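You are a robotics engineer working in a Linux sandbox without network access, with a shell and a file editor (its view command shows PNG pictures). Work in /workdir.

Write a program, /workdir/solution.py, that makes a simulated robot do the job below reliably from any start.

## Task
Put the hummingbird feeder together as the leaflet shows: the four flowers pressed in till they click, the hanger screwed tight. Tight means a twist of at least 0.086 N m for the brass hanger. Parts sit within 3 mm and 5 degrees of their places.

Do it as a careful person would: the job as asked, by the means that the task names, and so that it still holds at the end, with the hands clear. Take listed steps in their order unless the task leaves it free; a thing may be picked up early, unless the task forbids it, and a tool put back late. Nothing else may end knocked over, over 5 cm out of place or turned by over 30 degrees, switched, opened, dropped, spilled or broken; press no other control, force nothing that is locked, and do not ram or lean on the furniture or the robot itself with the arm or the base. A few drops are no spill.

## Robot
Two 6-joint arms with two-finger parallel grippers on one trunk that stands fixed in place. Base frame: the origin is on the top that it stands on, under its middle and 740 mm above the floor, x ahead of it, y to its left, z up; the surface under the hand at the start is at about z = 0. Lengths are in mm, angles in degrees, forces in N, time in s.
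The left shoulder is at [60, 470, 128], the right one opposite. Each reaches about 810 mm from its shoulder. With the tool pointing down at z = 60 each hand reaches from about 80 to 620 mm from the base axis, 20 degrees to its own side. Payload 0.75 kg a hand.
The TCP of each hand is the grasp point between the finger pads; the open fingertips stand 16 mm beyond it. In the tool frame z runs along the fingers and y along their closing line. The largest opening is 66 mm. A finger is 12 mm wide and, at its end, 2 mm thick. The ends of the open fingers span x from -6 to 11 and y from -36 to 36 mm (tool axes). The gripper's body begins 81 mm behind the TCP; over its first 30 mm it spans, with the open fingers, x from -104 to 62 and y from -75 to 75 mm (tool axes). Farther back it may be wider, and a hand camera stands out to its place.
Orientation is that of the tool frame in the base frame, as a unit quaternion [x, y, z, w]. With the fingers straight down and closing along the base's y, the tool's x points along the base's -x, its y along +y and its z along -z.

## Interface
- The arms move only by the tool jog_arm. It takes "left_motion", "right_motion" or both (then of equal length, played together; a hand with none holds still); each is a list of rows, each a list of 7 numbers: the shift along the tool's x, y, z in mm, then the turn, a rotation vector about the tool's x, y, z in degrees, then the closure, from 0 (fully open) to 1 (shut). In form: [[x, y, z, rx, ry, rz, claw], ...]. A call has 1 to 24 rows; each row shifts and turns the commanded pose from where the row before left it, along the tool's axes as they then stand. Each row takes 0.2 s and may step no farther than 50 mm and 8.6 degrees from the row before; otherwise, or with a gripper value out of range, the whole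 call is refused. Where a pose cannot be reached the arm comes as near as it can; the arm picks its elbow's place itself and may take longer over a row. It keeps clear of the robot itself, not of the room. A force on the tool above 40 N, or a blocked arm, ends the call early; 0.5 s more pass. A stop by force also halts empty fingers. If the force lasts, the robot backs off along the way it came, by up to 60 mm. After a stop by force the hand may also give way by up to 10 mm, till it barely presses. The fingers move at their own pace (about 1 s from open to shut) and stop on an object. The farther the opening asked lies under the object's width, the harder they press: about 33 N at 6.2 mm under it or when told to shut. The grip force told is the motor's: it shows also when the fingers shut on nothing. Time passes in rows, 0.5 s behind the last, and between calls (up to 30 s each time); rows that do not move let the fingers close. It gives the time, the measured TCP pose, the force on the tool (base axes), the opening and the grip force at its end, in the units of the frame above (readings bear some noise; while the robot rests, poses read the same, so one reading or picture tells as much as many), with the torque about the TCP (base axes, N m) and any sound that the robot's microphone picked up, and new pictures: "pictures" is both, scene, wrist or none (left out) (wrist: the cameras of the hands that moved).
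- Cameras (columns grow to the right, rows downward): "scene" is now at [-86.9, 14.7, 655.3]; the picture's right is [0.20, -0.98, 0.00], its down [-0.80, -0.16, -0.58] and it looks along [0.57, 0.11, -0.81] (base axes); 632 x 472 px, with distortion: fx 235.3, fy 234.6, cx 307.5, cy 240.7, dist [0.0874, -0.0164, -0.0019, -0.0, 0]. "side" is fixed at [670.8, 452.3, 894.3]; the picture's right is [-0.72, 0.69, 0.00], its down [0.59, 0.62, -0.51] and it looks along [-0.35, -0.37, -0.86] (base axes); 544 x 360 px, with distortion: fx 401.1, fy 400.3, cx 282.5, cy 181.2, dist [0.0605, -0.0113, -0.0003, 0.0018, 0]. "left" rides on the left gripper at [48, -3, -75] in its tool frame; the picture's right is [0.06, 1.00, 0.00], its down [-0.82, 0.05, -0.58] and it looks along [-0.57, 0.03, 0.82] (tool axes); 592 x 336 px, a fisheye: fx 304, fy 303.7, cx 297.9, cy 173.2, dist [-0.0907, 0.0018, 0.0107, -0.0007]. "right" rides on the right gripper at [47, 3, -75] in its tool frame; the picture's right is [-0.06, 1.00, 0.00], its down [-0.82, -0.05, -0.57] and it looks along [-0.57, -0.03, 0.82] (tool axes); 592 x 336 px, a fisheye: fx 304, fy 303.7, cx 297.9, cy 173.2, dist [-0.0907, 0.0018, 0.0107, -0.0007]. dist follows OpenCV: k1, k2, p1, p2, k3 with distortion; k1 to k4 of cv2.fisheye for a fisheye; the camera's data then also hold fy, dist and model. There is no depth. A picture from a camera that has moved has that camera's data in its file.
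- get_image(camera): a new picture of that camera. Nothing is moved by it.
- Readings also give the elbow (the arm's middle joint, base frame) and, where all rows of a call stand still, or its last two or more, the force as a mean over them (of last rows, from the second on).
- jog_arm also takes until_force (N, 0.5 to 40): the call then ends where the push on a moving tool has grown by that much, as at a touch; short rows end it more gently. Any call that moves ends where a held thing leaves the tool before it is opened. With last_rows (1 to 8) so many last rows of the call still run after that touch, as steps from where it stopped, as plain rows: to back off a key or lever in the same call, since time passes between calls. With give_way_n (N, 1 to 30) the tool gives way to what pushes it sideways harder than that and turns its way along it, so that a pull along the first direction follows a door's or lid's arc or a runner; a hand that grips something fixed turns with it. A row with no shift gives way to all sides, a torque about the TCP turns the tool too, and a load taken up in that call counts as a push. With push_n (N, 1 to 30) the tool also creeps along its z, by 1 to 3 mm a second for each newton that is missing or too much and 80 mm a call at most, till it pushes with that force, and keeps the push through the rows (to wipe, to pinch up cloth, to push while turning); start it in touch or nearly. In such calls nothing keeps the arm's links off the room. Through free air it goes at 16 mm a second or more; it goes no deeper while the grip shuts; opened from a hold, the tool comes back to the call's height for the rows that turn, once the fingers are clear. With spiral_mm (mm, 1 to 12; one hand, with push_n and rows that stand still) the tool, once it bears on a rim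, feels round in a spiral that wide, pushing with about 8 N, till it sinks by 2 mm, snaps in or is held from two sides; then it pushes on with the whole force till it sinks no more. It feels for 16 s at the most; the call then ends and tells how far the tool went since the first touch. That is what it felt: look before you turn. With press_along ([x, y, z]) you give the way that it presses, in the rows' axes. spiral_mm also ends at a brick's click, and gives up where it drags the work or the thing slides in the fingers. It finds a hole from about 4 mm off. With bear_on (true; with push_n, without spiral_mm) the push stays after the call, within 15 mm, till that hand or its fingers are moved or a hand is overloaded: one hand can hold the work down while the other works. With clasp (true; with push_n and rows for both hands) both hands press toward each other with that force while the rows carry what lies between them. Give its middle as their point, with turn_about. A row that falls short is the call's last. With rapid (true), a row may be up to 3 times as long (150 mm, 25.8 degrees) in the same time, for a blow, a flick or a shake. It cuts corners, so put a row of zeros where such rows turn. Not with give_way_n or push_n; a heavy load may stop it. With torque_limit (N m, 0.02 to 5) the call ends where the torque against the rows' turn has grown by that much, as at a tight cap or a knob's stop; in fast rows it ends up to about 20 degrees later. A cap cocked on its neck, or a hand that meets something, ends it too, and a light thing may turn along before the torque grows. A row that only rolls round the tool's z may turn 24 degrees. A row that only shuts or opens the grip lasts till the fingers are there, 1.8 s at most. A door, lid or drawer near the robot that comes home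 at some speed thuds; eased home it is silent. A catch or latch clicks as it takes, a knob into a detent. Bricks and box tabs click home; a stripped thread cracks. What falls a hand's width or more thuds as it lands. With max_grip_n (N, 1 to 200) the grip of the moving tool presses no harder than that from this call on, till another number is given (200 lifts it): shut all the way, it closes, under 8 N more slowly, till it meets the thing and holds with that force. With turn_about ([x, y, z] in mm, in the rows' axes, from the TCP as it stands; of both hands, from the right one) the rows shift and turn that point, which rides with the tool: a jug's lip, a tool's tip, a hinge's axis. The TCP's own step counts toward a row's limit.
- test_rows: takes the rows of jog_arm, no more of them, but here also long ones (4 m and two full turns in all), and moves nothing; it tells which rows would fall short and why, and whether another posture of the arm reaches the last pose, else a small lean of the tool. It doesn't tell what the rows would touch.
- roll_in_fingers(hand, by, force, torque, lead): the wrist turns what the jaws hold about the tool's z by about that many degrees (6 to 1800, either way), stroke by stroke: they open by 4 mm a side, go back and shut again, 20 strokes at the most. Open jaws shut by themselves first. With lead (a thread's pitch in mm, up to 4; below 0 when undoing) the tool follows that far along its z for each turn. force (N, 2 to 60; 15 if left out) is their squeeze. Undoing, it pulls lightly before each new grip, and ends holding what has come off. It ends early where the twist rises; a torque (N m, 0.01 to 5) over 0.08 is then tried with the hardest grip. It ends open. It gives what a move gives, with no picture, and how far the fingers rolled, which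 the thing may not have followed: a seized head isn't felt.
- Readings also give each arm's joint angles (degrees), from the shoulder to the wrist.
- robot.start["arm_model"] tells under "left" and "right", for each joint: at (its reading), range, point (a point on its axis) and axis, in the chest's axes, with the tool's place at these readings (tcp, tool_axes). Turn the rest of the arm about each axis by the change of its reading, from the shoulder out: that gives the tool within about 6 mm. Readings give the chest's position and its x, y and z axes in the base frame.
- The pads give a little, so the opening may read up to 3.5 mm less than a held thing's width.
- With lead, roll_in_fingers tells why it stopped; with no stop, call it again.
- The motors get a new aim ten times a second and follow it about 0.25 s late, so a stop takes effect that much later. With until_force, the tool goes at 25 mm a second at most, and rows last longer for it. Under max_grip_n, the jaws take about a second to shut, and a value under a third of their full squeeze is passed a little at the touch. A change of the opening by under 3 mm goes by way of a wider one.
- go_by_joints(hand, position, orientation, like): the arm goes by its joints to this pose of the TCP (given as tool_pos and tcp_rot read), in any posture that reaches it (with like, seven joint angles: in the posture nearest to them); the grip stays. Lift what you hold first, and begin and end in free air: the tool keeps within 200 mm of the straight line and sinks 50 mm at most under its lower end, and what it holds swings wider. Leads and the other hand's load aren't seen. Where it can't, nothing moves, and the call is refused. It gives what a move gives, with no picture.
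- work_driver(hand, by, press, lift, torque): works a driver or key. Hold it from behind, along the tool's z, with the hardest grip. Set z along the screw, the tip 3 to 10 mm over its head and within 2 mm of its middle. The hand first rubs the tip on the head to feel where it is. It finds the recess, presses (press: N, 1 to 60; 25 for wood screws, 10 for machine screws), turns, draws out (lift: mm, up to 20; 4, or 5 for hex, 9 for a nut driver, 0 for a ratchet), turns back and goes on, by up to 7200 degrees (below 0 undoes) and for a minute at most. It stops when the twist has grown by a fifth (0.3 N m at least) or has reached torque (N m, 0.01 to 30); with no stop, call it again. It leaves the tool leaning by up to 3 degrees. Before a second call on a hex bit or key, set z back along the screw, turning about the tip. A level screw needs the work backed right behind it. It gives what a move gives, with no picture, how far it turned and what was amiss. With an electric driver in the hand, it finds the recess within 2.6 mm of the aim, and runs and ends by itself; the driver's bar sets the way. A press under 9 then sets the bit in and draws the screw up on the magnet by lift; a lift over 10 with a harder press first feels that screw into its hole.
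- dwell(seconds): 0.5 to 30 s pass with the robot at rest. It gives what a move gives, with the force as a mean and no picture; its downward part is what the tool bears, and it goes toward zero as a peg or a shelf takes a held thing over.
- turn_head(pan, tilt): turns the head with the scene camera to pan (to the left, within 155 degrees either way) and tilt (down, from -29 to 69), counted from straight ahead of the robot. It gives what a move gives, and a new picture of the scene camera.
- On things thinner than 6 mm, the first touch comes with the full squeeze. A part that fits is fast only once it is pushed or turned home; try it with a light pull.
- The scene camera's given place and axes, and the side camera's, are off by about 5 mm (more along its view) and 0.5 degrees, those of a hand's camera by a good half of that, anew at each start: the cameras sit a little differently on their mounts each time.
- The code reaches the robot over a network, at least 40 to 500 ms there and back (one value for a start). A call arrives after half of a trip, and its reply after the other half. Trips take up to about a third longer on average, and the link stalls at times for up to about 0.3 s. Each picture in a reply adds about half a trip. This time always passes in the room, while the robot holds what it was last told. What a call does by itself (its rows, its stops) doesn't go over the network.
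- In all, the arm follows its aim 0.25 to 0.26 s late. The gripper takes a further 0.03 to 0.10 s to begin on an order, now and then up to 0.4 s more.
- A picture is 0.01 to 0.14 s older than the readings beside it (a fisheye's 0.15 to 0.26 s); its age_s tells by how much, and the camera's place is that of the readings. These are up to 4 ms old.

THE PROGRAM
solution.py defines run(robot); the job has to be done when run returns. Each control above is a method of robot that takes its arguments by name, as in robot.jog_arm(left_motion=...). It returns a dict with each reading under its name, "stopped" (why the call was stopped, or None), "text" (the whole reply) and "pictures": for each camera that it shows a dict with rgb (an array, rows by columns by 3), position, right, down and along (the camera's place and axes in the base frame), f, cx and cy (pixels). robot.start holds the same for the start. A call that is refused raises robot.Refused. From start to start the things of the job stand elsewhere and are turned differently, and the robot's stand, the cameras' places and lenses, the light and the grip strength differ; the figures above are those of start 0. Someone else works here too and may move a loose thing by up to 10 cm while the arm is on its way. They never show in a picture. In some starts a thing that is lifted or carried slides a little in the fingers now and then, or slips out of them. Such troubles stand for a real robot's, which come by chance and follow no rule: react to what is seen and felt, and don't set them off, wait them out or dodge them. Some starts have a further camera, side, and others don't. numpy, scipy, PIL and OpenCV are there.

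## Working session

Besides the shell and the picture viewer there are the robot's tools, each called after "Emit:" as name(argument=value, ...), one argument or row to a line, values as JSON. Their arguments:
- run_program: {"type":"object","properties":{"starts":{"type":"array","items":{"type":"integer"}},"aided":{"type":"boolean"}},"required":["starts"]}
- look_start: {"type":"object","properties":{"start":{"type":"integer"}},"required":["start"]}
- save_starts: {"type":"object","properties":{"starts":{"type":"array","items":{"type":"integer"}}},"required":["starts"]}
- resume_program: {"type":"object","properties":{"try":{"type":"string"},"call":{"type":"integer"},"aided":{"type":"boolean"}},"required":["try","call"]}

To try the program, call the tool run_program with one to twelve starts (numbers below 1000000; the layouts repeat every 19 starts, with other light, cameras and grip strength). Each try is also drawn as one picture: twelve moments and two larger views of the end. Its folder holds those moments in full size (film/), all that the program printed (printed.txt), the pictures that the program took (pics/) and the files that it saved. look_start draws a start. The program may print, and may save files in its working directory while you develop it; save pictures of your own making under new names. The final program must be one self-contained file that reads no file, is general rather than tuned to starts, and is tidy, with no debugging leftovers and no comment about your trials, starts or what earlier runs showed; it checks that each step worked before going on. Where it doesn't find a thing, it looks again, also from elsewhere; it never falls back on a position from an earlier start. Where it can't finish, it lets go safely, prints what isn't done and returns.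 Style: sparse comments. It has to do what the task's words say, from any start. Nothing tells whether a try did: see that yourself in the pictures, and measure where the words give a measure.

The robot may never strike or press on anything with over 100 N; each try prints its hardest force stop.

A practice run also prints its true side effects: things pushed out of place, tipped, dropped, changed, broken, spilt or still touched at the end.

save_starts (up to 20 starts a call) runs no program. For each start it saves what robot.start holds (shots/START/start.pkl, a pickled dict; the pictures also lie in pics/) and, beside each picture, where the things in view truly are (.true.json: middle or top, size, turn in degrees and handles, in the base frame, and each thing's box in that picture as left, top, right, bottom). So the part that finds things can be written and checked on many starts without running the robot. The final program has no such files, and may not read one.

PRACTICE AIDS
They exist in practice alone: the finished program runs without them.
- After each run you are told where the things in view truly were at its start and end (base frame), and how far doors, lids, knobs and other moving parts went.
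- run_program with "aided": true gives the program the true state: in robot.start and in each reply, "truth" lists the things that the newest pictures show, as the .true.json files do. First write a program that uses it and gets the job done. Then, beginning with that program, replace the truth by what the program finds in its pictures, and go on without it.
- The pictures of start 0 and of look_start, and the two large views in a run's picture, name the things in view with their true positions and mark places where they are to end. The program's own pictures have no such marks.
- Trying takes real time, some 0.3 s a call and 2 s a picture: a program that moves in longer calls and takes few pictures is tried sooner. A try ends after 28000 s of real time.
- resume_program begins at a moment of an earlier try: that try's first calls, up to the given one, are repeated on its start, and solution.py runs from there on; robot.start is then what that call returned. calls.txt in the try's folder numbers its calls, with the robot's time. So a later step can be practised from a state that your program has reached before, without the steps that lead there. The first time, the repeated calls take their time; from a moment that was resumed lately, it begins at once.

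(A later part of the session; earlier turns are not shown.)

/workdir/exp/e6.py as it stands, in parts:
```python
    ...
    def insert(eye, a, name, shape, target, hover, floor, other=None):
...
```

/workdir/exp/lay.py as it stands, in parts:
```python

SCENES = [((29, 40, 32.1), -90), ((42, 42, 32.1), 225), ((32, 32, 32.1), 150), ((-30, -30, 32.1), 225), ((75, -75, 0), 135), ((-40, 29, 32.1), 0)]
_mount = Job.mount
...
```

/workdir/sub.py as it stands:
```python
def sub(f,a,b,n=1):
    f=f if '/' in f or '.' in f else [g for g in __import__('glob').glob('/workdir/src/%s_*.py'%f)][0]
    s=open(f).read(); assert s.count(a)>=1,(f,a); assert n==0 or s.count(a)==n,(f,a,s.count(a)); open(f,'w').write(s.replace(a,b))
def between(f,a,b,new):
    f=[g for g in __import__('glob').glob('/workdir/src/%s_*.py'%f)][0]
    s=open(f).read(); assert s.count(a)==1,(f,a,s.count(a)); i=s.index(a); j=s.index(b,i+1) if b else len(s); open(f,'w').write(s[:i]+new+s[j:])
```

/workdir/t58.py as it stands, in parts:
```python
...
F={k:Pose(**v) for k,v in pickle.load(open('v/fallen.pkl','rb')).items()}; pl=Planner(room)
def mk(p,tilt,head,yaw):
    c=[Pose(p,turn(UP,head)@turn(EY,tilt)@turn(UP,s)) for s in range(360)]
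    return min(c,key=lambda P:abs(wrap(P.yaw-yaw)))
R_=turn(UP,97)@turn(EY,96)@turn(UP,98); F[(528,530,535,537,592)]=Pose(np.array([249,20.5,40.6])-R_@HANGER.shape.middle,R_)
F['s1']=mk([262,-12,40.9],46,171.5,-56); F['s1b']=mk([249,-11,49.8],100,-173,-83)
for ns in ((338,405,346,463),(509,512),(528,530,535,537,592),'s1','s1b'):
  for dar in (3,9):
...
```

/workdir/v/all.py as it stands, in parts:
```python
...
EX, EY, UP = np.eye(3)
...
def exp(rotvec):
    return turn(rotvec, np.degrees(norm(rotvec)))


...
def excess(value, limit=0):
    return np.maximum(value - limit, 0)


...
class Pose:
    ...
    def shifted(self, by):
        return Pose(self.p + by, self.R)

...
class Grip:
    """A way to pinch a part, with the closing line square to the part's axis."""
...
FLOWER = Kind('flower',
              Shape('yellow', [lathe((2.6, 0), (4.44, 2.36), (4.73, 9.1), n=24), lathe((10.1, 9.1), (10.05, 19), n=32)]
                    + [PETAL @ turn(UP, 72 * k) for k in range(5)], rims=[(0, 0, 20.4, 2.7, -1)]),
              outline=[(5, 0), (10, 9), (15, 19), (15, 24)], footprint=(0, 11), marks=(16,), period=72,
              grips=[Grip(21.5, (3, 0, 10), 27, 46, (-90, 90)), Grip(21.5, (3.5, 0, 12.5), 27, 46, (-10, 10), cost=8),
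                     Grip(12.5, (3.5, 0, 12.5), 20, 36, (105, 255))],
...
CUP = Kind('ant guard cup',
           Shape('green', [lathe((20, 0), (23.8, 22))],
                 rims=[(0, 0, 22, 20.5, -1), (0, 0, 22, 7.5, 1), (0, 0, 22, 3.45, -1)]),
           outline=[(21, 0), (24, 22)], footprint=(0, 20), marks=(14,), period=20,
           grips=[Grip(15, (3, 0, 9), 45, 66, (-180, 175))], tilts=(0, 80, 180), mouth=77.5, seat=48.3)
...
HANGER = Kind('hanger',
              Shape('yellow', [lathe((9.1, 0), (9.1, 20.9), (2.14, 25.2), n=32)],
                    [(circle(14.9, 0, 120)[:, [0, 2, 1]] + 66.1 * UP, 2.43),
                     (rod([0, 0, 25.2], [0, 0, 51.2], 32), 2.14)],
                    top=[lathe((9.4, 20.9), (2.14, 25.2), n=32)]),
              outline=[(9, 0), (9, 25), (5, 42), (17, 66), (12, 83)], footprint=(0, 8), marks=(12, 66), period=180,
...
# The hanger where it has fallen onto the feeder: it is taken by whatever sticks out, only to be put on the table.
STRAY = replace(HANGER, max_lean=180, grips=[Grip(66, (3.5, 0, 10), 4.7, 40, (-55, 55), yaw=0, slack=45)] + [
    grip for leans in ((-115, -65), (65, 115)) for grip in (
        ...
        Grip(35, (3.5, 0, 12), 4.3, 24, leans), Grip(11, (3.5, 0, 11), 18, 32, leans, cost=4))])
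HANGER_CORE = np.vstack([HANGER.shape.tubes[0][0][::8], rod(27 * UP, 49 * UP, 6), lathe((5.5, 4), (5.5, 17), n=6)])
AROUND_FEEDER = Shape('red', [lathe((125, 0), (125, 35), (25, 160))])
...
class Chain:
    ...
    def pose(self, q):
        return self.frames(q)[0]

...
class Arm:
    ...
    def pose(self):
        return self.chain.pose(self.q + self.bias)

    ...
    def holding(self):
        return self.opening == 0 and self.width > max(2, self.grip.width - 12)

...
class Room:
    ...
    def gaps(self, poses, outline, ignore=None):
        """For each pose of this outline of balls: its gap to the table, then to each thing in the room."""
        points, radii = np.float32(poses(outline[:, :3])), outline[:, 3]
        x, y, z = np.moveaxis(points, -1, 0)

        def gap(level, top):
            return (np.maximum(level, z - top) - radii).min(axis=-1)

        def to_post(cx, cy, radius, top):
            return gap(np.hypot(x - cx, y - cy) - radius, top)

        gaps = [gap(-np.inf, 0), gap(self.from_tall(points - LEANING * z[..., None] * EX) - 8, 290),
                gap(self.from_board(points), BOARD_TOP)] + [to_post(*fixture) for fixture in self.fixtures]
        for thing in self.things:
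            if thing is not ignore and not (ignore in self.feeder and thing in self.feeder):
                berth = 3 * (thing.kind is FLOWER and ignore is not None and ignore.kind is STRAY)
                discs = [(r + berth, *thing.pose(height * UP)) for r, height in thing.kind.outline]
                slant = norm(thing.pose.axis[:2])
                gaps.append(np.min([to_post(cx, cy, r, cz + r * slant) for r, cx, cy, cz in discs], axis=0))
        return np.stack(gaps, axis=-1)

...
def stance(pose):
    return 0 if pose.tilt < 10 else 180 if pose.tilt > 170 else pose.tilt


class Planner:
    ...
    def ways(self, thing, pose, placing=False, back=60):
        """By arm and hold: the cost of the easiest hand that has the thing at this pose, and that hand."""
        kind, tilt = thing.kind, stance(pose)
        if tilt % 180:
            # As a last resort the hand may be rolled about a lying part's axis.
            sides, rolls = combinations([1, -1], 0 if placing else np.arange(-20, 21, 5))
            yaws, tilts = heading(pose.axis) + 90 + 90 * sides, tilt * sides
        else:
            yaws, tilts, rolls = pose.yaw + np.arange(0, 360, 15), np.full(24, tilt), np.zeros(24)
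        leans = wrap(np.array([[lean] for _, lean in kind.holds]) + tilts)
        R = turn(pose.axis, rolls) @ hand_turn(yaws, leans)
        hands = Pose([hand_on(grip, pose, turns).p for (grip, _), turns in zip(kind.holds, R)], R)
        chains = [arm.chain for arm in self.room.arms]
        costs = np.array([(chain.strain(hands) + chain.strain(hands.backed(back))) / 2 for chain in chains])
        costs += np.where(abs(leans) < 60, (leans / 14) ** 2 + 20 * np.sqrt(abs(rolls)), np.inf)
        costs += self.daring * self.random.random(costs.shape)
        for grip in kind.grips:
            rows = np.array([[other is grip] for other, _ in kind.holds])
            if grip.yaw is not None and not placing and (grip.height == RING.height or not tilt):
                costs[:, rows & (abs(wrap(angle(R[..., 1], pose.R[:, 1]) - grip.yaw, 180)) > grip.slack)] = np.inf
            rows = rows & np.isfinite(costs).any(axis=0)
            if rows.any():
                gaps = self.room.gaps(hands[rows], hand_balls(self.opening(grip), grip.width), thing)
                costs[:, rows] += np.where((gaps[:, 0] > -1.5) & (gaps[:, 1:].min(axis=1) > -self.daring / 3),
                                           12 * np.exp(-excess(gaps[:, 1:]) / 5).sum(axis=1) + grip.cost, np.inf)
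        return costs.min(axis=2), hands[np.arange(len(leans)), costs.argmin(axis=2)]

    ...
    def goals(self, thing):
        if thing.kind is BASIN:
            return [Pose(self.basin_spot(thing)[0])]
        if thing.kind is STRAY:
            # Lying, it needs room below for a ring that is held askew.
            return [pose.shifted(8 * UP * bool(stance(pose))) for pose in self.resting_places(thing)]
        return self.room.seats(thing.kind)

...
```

```bash
cd /workdir && cat > /tmp/e.py <<'EOF'
import sys; sys.path.insert(0,'/workdir')
from sub import *
sub('d', "self.width > max(2, self.grip.width - 12)", "self.width > max(0.8, self.grip.width - 12)")
between('c', "STRAY = replace(", "HANGER_CORE = ", """STRAY = replace(HANGER, max_lean=180, grips=[Grip(66, (3.5, 0, 10), 4.7, 36, (-45, 45), yaw=0, slack=45)] + [
    grip for leans in ((-115, -65), (65, 115)) for grip in (
        Grip(66, (3.5, 0, 12.5), 4.7, 20, leans, cost=4, aside=15),
        Grip(66, (3.5, 0, 12.5), 4.7, 20, leans, cost=4, aside=-15),
        Grip(35, (3.5, 0, 12), 4.3, 24, leans), Grip(11, (3.5, 0, 11), 18, 32, leans, cost=4))])
""")
sub('e', "berth = 3 * (thing.kind is FLOWER and ignore", "berth = 3 * (thing.kind in (FLOWER, CUP) and ignore")
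sub('f', """                costs[:, rows] += np.where((gaps[:, 0] > -1.5) & (gaps[:, 1:].min(axis=1) > -self.daring / 3),
                                           12 * np.exp(-excess(gaps[:, 1:]) / 5).sum(axis=1) + grip.cost, np.inf)
""", """                underside = excess(-grip.aside * pose.R[2, 0])
                cost = grip.cost + 2 * underside + 12 * np.exp(-excess(gaps[:, 1:]) / 5).sum(axis=1)
                clear = (gaps[:, 0] > -1.5) & (gaps[:, 1:].min(axis=1) > -self.daring / 3)
                costs[:, rows] += np.where(clear, cost, np.inf)
""")
sub('f', "pose.shifted(8 * UP * bool(stance(pose)))", "pose.shifted(12 * UP * bool(stance(pose)))")
sub('t58.py', "F['s1']=", "F['edge']=mk([251.4,-15.6,45],85.6,97.2,-164); F['s2']=mk([266.3,-27,40.9],43.5,125.3,-23)\nF['s1']=")
sub('t58.py', "'s1','s1b'):", "'s1','s1b','s2','edge'):")
sub('exp/lay.py', "SCENES = [((29, 40, 32.1), -90), ((42, 42, 32.1), 225), ((32, 32, 32.1), 150), ((-30, -30, 32.1), 225), ((75, -75, 0), 135), ((-40, 29, 32.1), 0)]", "SCENES = [((42, 42, 32.1), 225), ((34, 34, 32.1), 140), ((-30, -30, 32.1), 225), ((75, -75, 0), 135), ((-40, 29, 32.1), 0)]")
sub('exp/lay.py', "+ 600", "+ 800")
EOF
python3 /tmp/e.py; python3 t58.py | cut -c1-330
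```

```text
(338, 405, 346, 463) daring 3 ['L g66/15 lean-75 cost11', 'L g66/-15 lean-65 cost40', 'L g35/0 lean-65 cost13', 'L g11/0 lean-70 cost8', 'R g66/15 lean-75 cost13', 'R g66/-15 lean-70 cost42', 'R g35/0 lean-80 cost15', 'R g11/0 lean-70 cost10', 'R g66/15 lean80 cost10', 'R g66/-15 lean70 cost40', 'R g35/0 lean80 cost12', 'R g11/0
   plan 0.9s R 35 0 85 -> [ 190.   -200.28   23.23] 96 True gaps [21.97 18.69 16.42 57.22 25.75 26.73  1.21]
(338, 405, 346, 463) daring 9 ['L g66/15 lean-75 cost11', 'L g66/-15 lean-65 cost43', 'L g35/0 lean-65 cost12', 'L g11/0 lean-65 cost9', 'R g66/15 lean-75 cost16', 'R g66/-15 lean-75 cost44', 'R g35/0 lean-80 cost14', 'R g11/0 lean-70 cost11', 'R g66/15 lean80 cost13', 'R g66/-15 lean65 cost41', 'R g35/0 lean80 cost14', 'R g11/0
   plan 0.9s R 11 0 85 -> [ 161.52 -188.48   23.23] 96 True gaps [22.53 21.43  6.53 77.52 33.62 40.08 22.69]
(509, 512) daring 3 ['L g66/15 lean-65 cost113', 'L g66/-15 lean-65 cost96', 'R g66/15 lean-65 cost30', 'R g66/-15 lean-65 cost17', 'R g35/0 lean-70 cost15', 'R g11/0 lean-85 cost131', 'R g66/15 lean65 cost30', 'R g66/-15 lean70 cost16', 'R g35/0 lean70 cost15', 'R g11/0 lean90 cost135']
   plan 3.2s R 35 0 75 -> [ 341.52 -148.48   23.23] 96 True gaps [23.08 12.95  7.08 55.75 12.19 40.1   2.95]
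(509, 512) daring 9 ['L g66/15 lean-65 cost114', 'L g66/-15 lean-65 cost101', 'R g66/15 lean-65 cost28', 'R g66/-15 lean-65 cost20', 'R g35/0 lean-65 cost14', 'R g11/0 lean-85 cost77', 'R g66/15 lean70 cost30', 'R g66/-15 lean65 cost16', 'R g35/0 lean65 cost17', 'R g11/0 lean85 cost98']
   plan 3.2s R 35 0 -70 -> [ 410.28 -120.     23.23] 96 True gaps [23.54 12.66  7.54 55.14 13.75 40.66  2.66]
(528, 530, 535, 537, 592) daring 3 ['L g66/-15 lean-85 cost53', 'L g66/-15 lean80 cost54', 'R g66/-15 lean-95 cost56']
   plan 3.2s L 66 -15 -95 -> [210.   199.72  23.23] 96 True gaps [ 1.27  0.17 41.64  4.23  4.14 36.72 -0.85]
(528, 530, 535, 537, 592) daring 9 ['L g66/-15 lean-95 cost52', 'L g66/-15 lean80 cost52', 'R g66/-15 lean-100 cost54', 'R g11/0 lean-115 cost55', 'R g66/-15 lean95 cost52', 'R g11/0 lean115 cost153']
   plan 3.2s L 66 -15 -95 -> [210.   199.72  23.23] 96 True gaps [ 1.27  0.17 42.15  5.28  4.14 37.89  0.29]
s1 daring 3 ['L g66/0 lean-40 cost9', 'L g66/15 lean-65 cost55', 'L g66/-15 lean-65 cost43', 'L g66/15 lean65 cost55', 'L g66/-15 lean65 cost42', 'R g66/0 lean-40 cost9', 'R g66/15 lean-70 cost9', 'R g66/-15 lean-65 cost44', 'R g11/0 lean-65 cost132', 'R g66/15 lean65 cost9', 'R g66/-15 lean65 cost42', 'R g11/0 lean65 cost132']
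   plan 0.9s L 66 0 -30 -> [310. 340.   0.] 0 True gaps [ 3.95 31.95 32.55 33.75 35.28 32.55  9.25]
s1 daring 9 ['L g66/0 lean-40 cost9', 'L g66/15 lean-65 cost58', 'L g66/-15 lean-65 cost46', 'L g11/0 lean-65 cost85', 'L g66/15 lean65 cost56', 'L g66/-15 lean70 cost42', 'L g11/0 lean70 cost92', 'R g66/0 lean40 cost10', 'R g66/15 lean-65 cost15', 'R g66/-15 lean-65 cost47', 'R g11/0 lean-65 cost38', 'R g66/15 lean70 cost9', 'R
   plan 0.9s L 66 0 -30 -> [310. 340.   0.] 0 True gaps [ 4.28 31.95 32.55 36.44 35.28 32.55  9.25]
s1b daring 3 ['L g66/15 lean-95 cost23', 'L g66/15 lean100 cost23', 'R g66/15 lean-90 cost25', 'R g66/15 lean100 cost24']
   plan 3.1s L 66 15 100 -> [281.52 368.48  23.23] 96 True gaps [ 3.84  2.74 12.19 43.29 47.01 15.14  6.54]
s1b daring 9 ['L g66/15 lean-100 cost26', 'L g66/15 lean100 cost25', 'R g66/15 lean-95 cost26', 'R g66/15 lean100 cost27']
   plan 3.2s L 66 15 100 -> [281.52 368.48  23.23] 96 True gaps [ 3.84  2.74 12.19 44.44 47.25 15.84  6.66]
s2 daring 3 ['L g66/0 lean-40 cost5', 'R g66/0 lean45 cost5', 'R g66/15 lean-65 cost10', 'R g66/-15 lean-70 cost45', 'R g35/0 lean-65 cost12', 'R g11/0 lean-65 cost24', 'R g66/15 lean65 cost9', 'R g66/-15 lean65 cost44', 'R g35/0 lean65 cost13', 'R g11/0 lean65 cost24']
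   plan 0.9s L 66 0 -30 -> [310. 340.   0.] 0 True gaps [ 7.88 34.13 34.73 34.73 34.73 34.73 11.43]
s2 daring 9 ['L g66/0 lean-20 cost8', 'R g66/0 lean45 cost6', 'R g66/15 lean-65 cost8', 'R g66/-15 lean-65 cost46', 'R g35/0 lean-70 cost15', 'R g11/0 lean-75 cost26', 'R g66/15 lean65 cost11', 'R g66/-15 lean75 cost46', 'R g35/0 lean65 cost14', 'R g11/0 lean65 cost23']
   plan 0.9s L 66 0 -20 -> [350. 200.   0.] 0 True gaps [ 6.95 33.6  34.2  34.89 34.2  34.44 10.9 ]
edge daring 3 []
no way to handle the hanger
edge daring 9 ['L g66/0 lean-45 cost45', 'L g66/15 lean-65 cost23', 'L g66/-15 lean-80 cost129', 'L g66/15 lean65 cost23', 'L g66/-15 lean75 cost83', 'R g66/15 lean-90 cost92', 'R g66/-15 lean-95 cost167', 'R g66/15 lean85 cost68']
   plan 3.3s L 66 15 65 -> [281.52 368.48  23.23] 96 True gaps [19.51 14.46 53.65 11.58 17.19 34.17 -2.49]
```

```bash
cd /workdir && ls && ls old runs | head -80 && wc -l src/*.py && diff -rq src old/src_023
```

```text
__pycache__
an1.py
build.sh
dev.py
e1.py
e2.py
exp
kin.py
lg.py
mk.sh
mock.py
mont.py
obs.pkl
old
pics
plot.py
runs
shots
show.py
shp.py
sk.sh
solution.py
src
start0
sub.py
summ.py
t1.py
t10.py
t11.py
t12.py
t13.py
t14.py
t15.py
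t16.py
t17.py
t18.py
t19.py
t2.py
t20.py
t21.py
t22.py
t23.py
t24.py
t25.py
t26.py
t27.py
t28.py
t29.py
t3.py
t30.py
t31.py
t32.py
t33.py
t34.py
t35.py
t36.py
t37.py
t38.py
t39.py
t4.py
t40.py
t41.py
t42.py
t43.py
t44.py
t45.py
t46.py
t47.py
t48.py
t49.py
t5.py
t50.py
t51.py
t52.py
t53.py
t54.py
t55.py
t56.py
t57.py
t58.py
t59.py
t6.py
t60.py
t7.py
t8.py
t9.py
v
old:
keep
solution_015.py
solution_018.py
solution_022.py
solution_023.py
src1
src_014
src_015
src_016
src_017
src_018
src_019
src_019b
src_020
src_022
src_023

runs:
002_start2
003_start2
003_start5
005_start12
005_start16
006_start16
006_start22
006_start26
006_start7
007_start1
007_start13
007_start2
007_start5
008_start1
008_start13
008_start5
009_start1
010_start1
011_start1
011_start2
011_start3
012_start19
012_start21
012_start22
012_start23
012_start24
012_start26
012_start29
012_start31
012_start32
012_start34
012_start35
012_start37
013_start39
013_start42
013_start44
013_start45
014_start101
014_start103
014_start116
014_start118
015_start100
015_start102
015_start104
015_start105
015_start107
015_start108
015_start110
015_start111
015_start113
015_start114
015_start135
015_start137
016_start119
016_start120
016_start121
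016_start122
016_start123
016_start125
016_start126
016_start128
  149 src/a_geom.py
  294 src/b_vision.py
  193 src/c_parts.py
  315 src/d_arm.py
  385 src/e_room.py
  127 src/f_plan.py
  452 src/g_job.py
 1915 total
Files src/a_geom.py and old/src_023/a_geom.py differ
Files src/b_vision.py and old/src_023/b_vision.py differ
Files src/c_parts.py and old/src_023/c_parts.py differ
Files src/d_arm.py and old/src_023/d_arm.py differ
Files src/e_room.py and old/src_023/e_room.py differ
Files src/f_plan.py and old/src_023/f_plan.py differ
Files src/g_job.py and old/src_023/g_job.py differ
```

```bash
cd /workdir && cat exp/lay.py exp/resume_3103.py | cut -c1-200 | head -150; cat exp/logger.py; cat build.sh
```

```text
SCENES = [((42, 42, 32.1), 225), ((34, 34, 32.1), 140), ((-30, -30, 32.1), 225), ((75, -75, 0), 135), ((-40, 29, 32.1), 0)]
_mount = Job.mount
def mount(s, arm, seat, hand):
    if arm.held.kind is not HANGER or not SCENES: return _mount(s, arm, seat, hand)
    global CLOCK_LIMIT
    CLOCK_LIMIT = LOG[0].last['clock'] + 800
    (point, way), thing, base = SCENES[0], arm.held, s.room.base
    target = Pose(base.pose(np.array(point) - (COVER.seat - 5) * UP), turn(UP, base.pose.yaw + way) @ turn(EY, 24))
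    LOG[0].say('SCENE', point, way, target)
    s.room.travel(arm, s.carrying_to(arm, Pose(target.p + 60 * UP), hand))
    s.check_hold(arm, arm.look())
    arm.line(s.carrying_to(arm, target.shifted(45 * UP), arm.pose), 7)
    arm.line(s.carrying_to(arm, target, arm.pose), 6)
    SCENES.pop(0)
    s.room.place(thing, upright(target.p * LEVEL, 0)); s.let_go(arm); s.finder.forget(thing); s.setbacks = 0
    raise Setback('laid on the feeder')
Job.mount = mount


class Resumed:
    def __init__(s, robot, model, chest):
        s.robot, s.Refused = robot, robot.Refused
        s.start = dict(robot.start, arm_model=model)
        s.start.setdefault('chest position', chest)
        s.start['pictures'] = {h: robot.get_image(camera=h)['pictures'][h] for h in ('left', 'right')}
    def __getattr__(s, n): return getattr(s.robot, n)


def run(robot):
    robot = LOG[0] = Logged(Resumed(robot, {'left': {'at': [62.02, 31.32, 0.0, 36.56, 0.12, 113.41, 61.57], 'range': [[-175.0, 175.0], [-104.0, 70.0], [0.0, 0.0], [2.0, 178.0], [-175.0, 175.0], [-105.
    global CLOCK_LIMIT
    CLOCK_LIMIT = robot.start['clock'] + 700
    job = Job(robot)
    robot.arms = job.arms
    try:
        job.finder.calibrate(); job.calibrated = True
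        room = job.room; room.park(*job.arms)
        seen = robot.turn_head(pan=0, tilt=55)['truth']
        for t in seen: robot.say(t['name'], np.array(t['centre']), t['yaw'], t['tilt'])
        basin = room.feeder[0]; c = basin.pose.p * LEVEL
        mid = np.array([t for t in seen if t['name'].endswith('cover')][0]['centre'])
        flowers = [t for t in seen if t['name'].endswith('flower')]
        yaw = heading(np.array(flowers[0]['centre']) - mid)
        room.feeder.append(Thing(COVER, upright(c + COVER.seat * UP, yaw))); room.feeder[1].shape = COVER_ON_BASIN
        for seat in room.seats(FLOWER): room.feeder.append(Thing(FLOWER, upright(seat.p, 0)))
        room.feeder.append(Thing(CUP, upright(c + CUP.seat * UP, 0)))
        arm = job.arms[1]; room.face(arm, c + 30 * UP, 230, 0); view = arm.look()
        for flower in room.feeder[2:6]:
            f = max((fit(room.isolate(view, flower), flower.shape, flower.pose * upright([0, 0, 0], s), slack=4, tilt=1.5, spin=10) for s in range(0, 72, 12)), key=Fit.merit)
            flower.pose = upright(flower.pose.p, f.pose.yaw); robot.say('flower', f)
        job.arms[0].clicks = 4; job.setbacks = 1; job.finder.fallen = True
        job.run()
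    except Exception:
        robot.say(traceback.format_exc())
        print(traceback.format_exc()[-300:])
    robot.save()


import pickle, time, traceback
CLOCK_LIMIT = 1100


class Logged:
    def __init__(s, robot, out=None):
        s.robot, s.start, s.Refused, s.log, s.pics, s.arms, s.last = robot, robot.start, robot.Refused, [], [], [], robot.start
        s.out, s.depth, s.seen, s.keep = out or open('notes.txt', 'w'), 0, [], out is None

    def __getattr__(s, name):
        def call(**k):
            if s.last.get('clock', 0) > CLOCK_LIMIT: raise TimeoutError('clock')
            r = getattr(s.robot, name)(**k)
            if 'left_tool_pos' in r:
                s.last = {a: b for a, b in r.items() if a not in ('pictures', 'text')}
                s.log.append(dict(call=name, args=k, r=s.last, aim={a.side: a.aim.copy() for a in s.arms}, play={a.side: a.play.copy() for a in s.arms}, trim={a.side: a.trim.copy() for a in s.arms}))
                extra = [l for l in r['text'].split('\n') if l and not l.startswith(('left_', 'right_', 'clock', 'chest', 'head pan', 'left joints allow', 'right joints allow', 'truth'))]
                if extra and name != 'turn_head': s.say('>>', ' | '.join(extra)[:400])
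            else:
                s.log.append(dict(call=name, args=k))
            for h, p in (r.get('pictures') or {}).items():
                pic = {a: b for a, b in p.items() if a != 'rgb'}
                pic['jpg'] = cv2.imencode('.jpg', p['rgb'][..., ::-1], [cv2.IMWRITE_JPEG_QUALITY, 96, cv2.IMWRITE_JPEG_SAMPLING_FACTOR, 0x111111])[1]
                p['n'] = len(s.pics)
                s.pics.append(dict(h=h, pic=pic, truth=r.get('truth'), r=s.last, n=len(s.log), bias={a.side: a.bias.copy() for a in s.arms}, mount={a.side: a.mount.__dict__ for a in s.arms}, fits=[]))
            if r.get('truth'): s.seen = r['truth']
            return r
        return call

    def say(s, *a):
        with np.printoptions(precision=1, suppress=True, linewidth=200):
            print('[%d %.0fs p%d]' % (len(s.log), s.last.get('clock', 0), len(s.pics) - 1) + ' ' * s.depth, *[text(x) for x in a], file=s.out, flush=True)

    def save(s, name='log.pkl'):
        pickle.dump(dict(log=s.log, pics=s.pics, start={a: b for a, b in s.start.items() if a != 'pictures'}), open(name, 'wb'))


def text(x):
    if isinstance(x, (float, np.floating)): return '%.2f' % x
    if isinstance(x, Arm): return x.side
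    if isinstance(x, Kind): return x.name
    if isinstance(x, Thing): return x.kind.name.split()[-1] + text(x.pose)
    if isinstance(x, Pose): return '<%d poses>' % len(x) if x.p.ndim > 1 else '<%.1f %.1f %.1f y%.0f t%.1f>' % (*x.p, x.yaw, x.tilt)
    if isinstance(x, Fit): return 'fit%s %.2f/%d' % (text(x.pose), x.share, x.count)
    if isinstance(x, Grip): return 'grip%.0f' % x.height + ('%+.0f' % x.aside if getattr(x, 'aside', 0) else '')
    if isinstance(x, View): return 'p%s' % x.n
    if isinstance(x, (list, tuple)): return '(' + ' '.join(text(y) for y in x) + ')'
    if isinstance(x, np.ndarray) and x.size > 8: return '..'
    return str(x)


LOG = [None]


def trace(owner, name, before=True, after=None):
    orig = owner[name] if isinstance(owner, dict) else getattr(owner, name)
    skip = 0 if isinstance(owner, dict) else 1 - (owner is Arm)
    def wrapper(*a, **k):
        L = LOG[0]
        if before: L.say(name, *a[skip:])
        L.depth += 1
        try:
            r = orig(*a, **k)
        except Setback as e:
            if not hasattr(e, 'told'): e.told = L.say('SETBACK', str(e))
            raise
        finally:
            L.depth -= 1
        if after: L.say(name, '->', *after(r, *a))
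        return r
    if isinstance(owner, dict): owner[name] = wrapper
    else: setattr(owner, name, wrapper)


def note_fit(view, kind, found):
    if view.n is not None: LOG[0].pics[view.n]['fits'].append((kind.name.split()[-1] if found.shape is not COVER_ON_BASIN else 'feeder', found.pose.__dict__, view.pose.__dict__, found.share, found.count))
    return view, kind, found


def true(thing):
    near = [t for t in LOG[0].seen if thing.kind.name.split()[-1] == t['name'].split()[-1]]
    if not near: return ''
    t = min(near, key=lambda t: norm(np.array(t['centre']) - thing.pose(thing.kind.shape.middle)))
    return 'true', np.array(t['centre']), t['yaw'], t['tilt'], t['foot_top_z'], 'err', thing.pose(thing.kind.shape.middle) - t['centre']


_view_init = View.__init__
def view_init(s, picture):
    _view_init(s, picture); s.n = picture.get('n')
View.__init__ = view_init
for _n in 'advance reach_for close_on lift set_down let_go recover put_aside lower_and_let_go mount enter line_up accept make_fast screw stroke'.split():
    if hasattr(Job, _n): trace(Job, _n)
_attempt = Job.attempt
def attempt(s, action, *a):
    def wrapped(*a):
        try: action(*a)
        except (ValueError, cv2.error):
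            LOG[0].say('SETBACK BUG', traceback.format_exc()); raise
    return _attempt(s, wrapped, *a)
Job.attempt = attempt
trace(Job, 'follow_feeder', False, lambda r, s, arm, hanger: (hanger, true(hanger)))
trace(Job, 'check_hold', False, lambda r, s, arm, view: (*note_fit(view, arm.held.kind, r), 'in hand', arm.in_hand, 'w', arm.width))
trace(Job, 'measure', False, lambda r, s, arm, thing: (thing, s.room.base, 'rel', s.room.base.pose.inv() * thing.pose, true(thing), true(s.room.base)))
trace(Planner, 'plan', False, lambda r, s, thing, *a: (r[0], thing.kind.holds[r[1]], *r[2:]))
trace(Planner, 'basin_spot', False, lambda r, *a: r)
for _n in 'survey inspect forget calibrate'.split(): trace(Finder, _n)
trace(Finder, 'register', False, lambda r, s, thing, sights: (thing, true(thing), *([a.bias for a in s.room.arms] if thing.kind in (BASIN, COVER) else [])))
trace(Calibration, 'solve', False, lambda r, s: (r,))
trace(Room, 'find_board', False, lambda r, s, view: ('board', s.board))
trace(Room, 'travel', False, lambda r, s, arm, goal: (arm, goal, 'err', goal.error_to(arm.pose) * [1, 1, 1, 57.3, 57.3, 57.3], arm.q))
trace(Arm, 'line', False, lambda r, s, goal, *a: (s, goal, 'err', goal.error_to(s.pose) * [1, 1, 1, 57.3, 57.3, 57.3], 'F', np.array(LOG[0].last[s.side + '_wrist_force'])))
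trace(Arm, 'nudge', False, lambda r, s, point, shift: (s, shift, s.pose(s.in_hand.p) - point - shift))
trace(Arm, 'dip', False, lambda r, s, point, depth: (s, depth, s.pose(s.in_hand.p) - point, 'F', np.array(LOG[0].last[s.side + '_wrist_force'])))
trace(Arm, 'press', False, lambda r, s, force: (s, force, s.pose, 'F', np.array(LOG[0].last[s.side + '_wrist_force']), s.clicks))
trace(Arm, 'open', False, lambda r, s, width: (s, width, s.width))
trace(Arm, 'find_fingers', False, lambda r, s: (s, s.mount.p - s.told_mount.p))
trace(globals(), 'locate', False, lambda r, view, thing, *a: note_fit(view, thing.kind, r))
trace(globals(), 'recognise', False, lambda r, view, kinds, point, *a: (point, note_fit(view, *r) if r else None))
if 'triangulate' in globals(): trace(globals(), 'triangulate', False, lambda r, *a: (*r, 'mid', r[0](HANGER.shape.middle), 'head', heading(r[0].axis), true(Thing(HANGER, r[0]))))
_send = Arm.send
def send(s, aims, wait=2):
    _send(s, aims, wait)
    if s.grip is HANGER.grips[0] and not s.held and s.opening == 0 and len(aims): LOG[0].say('tw', s.q[5], s.twist, s.pose.p, 'F', np.array(LOG[0].last[s.side + '_wrist_force']), s.width)
Arm.send = send


def run(robot, out=None):
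    robot = LOG[0] = Logged(robot, out)
    job = Job(robot)
    robot.arms = job.arms
    try:
        job.run()
    except Exception:
        robot.say(traceback.format_exc())
        print(traceback.format_exc()[-200:])
    if out is None: robot.save()
    return job
#!/bin/bash
# usage: build.sh [extra files]
cat src/[a-z]_*.py "$@" > solution.py; python3 -m py_compile solution.py && wc -l solution.py
```

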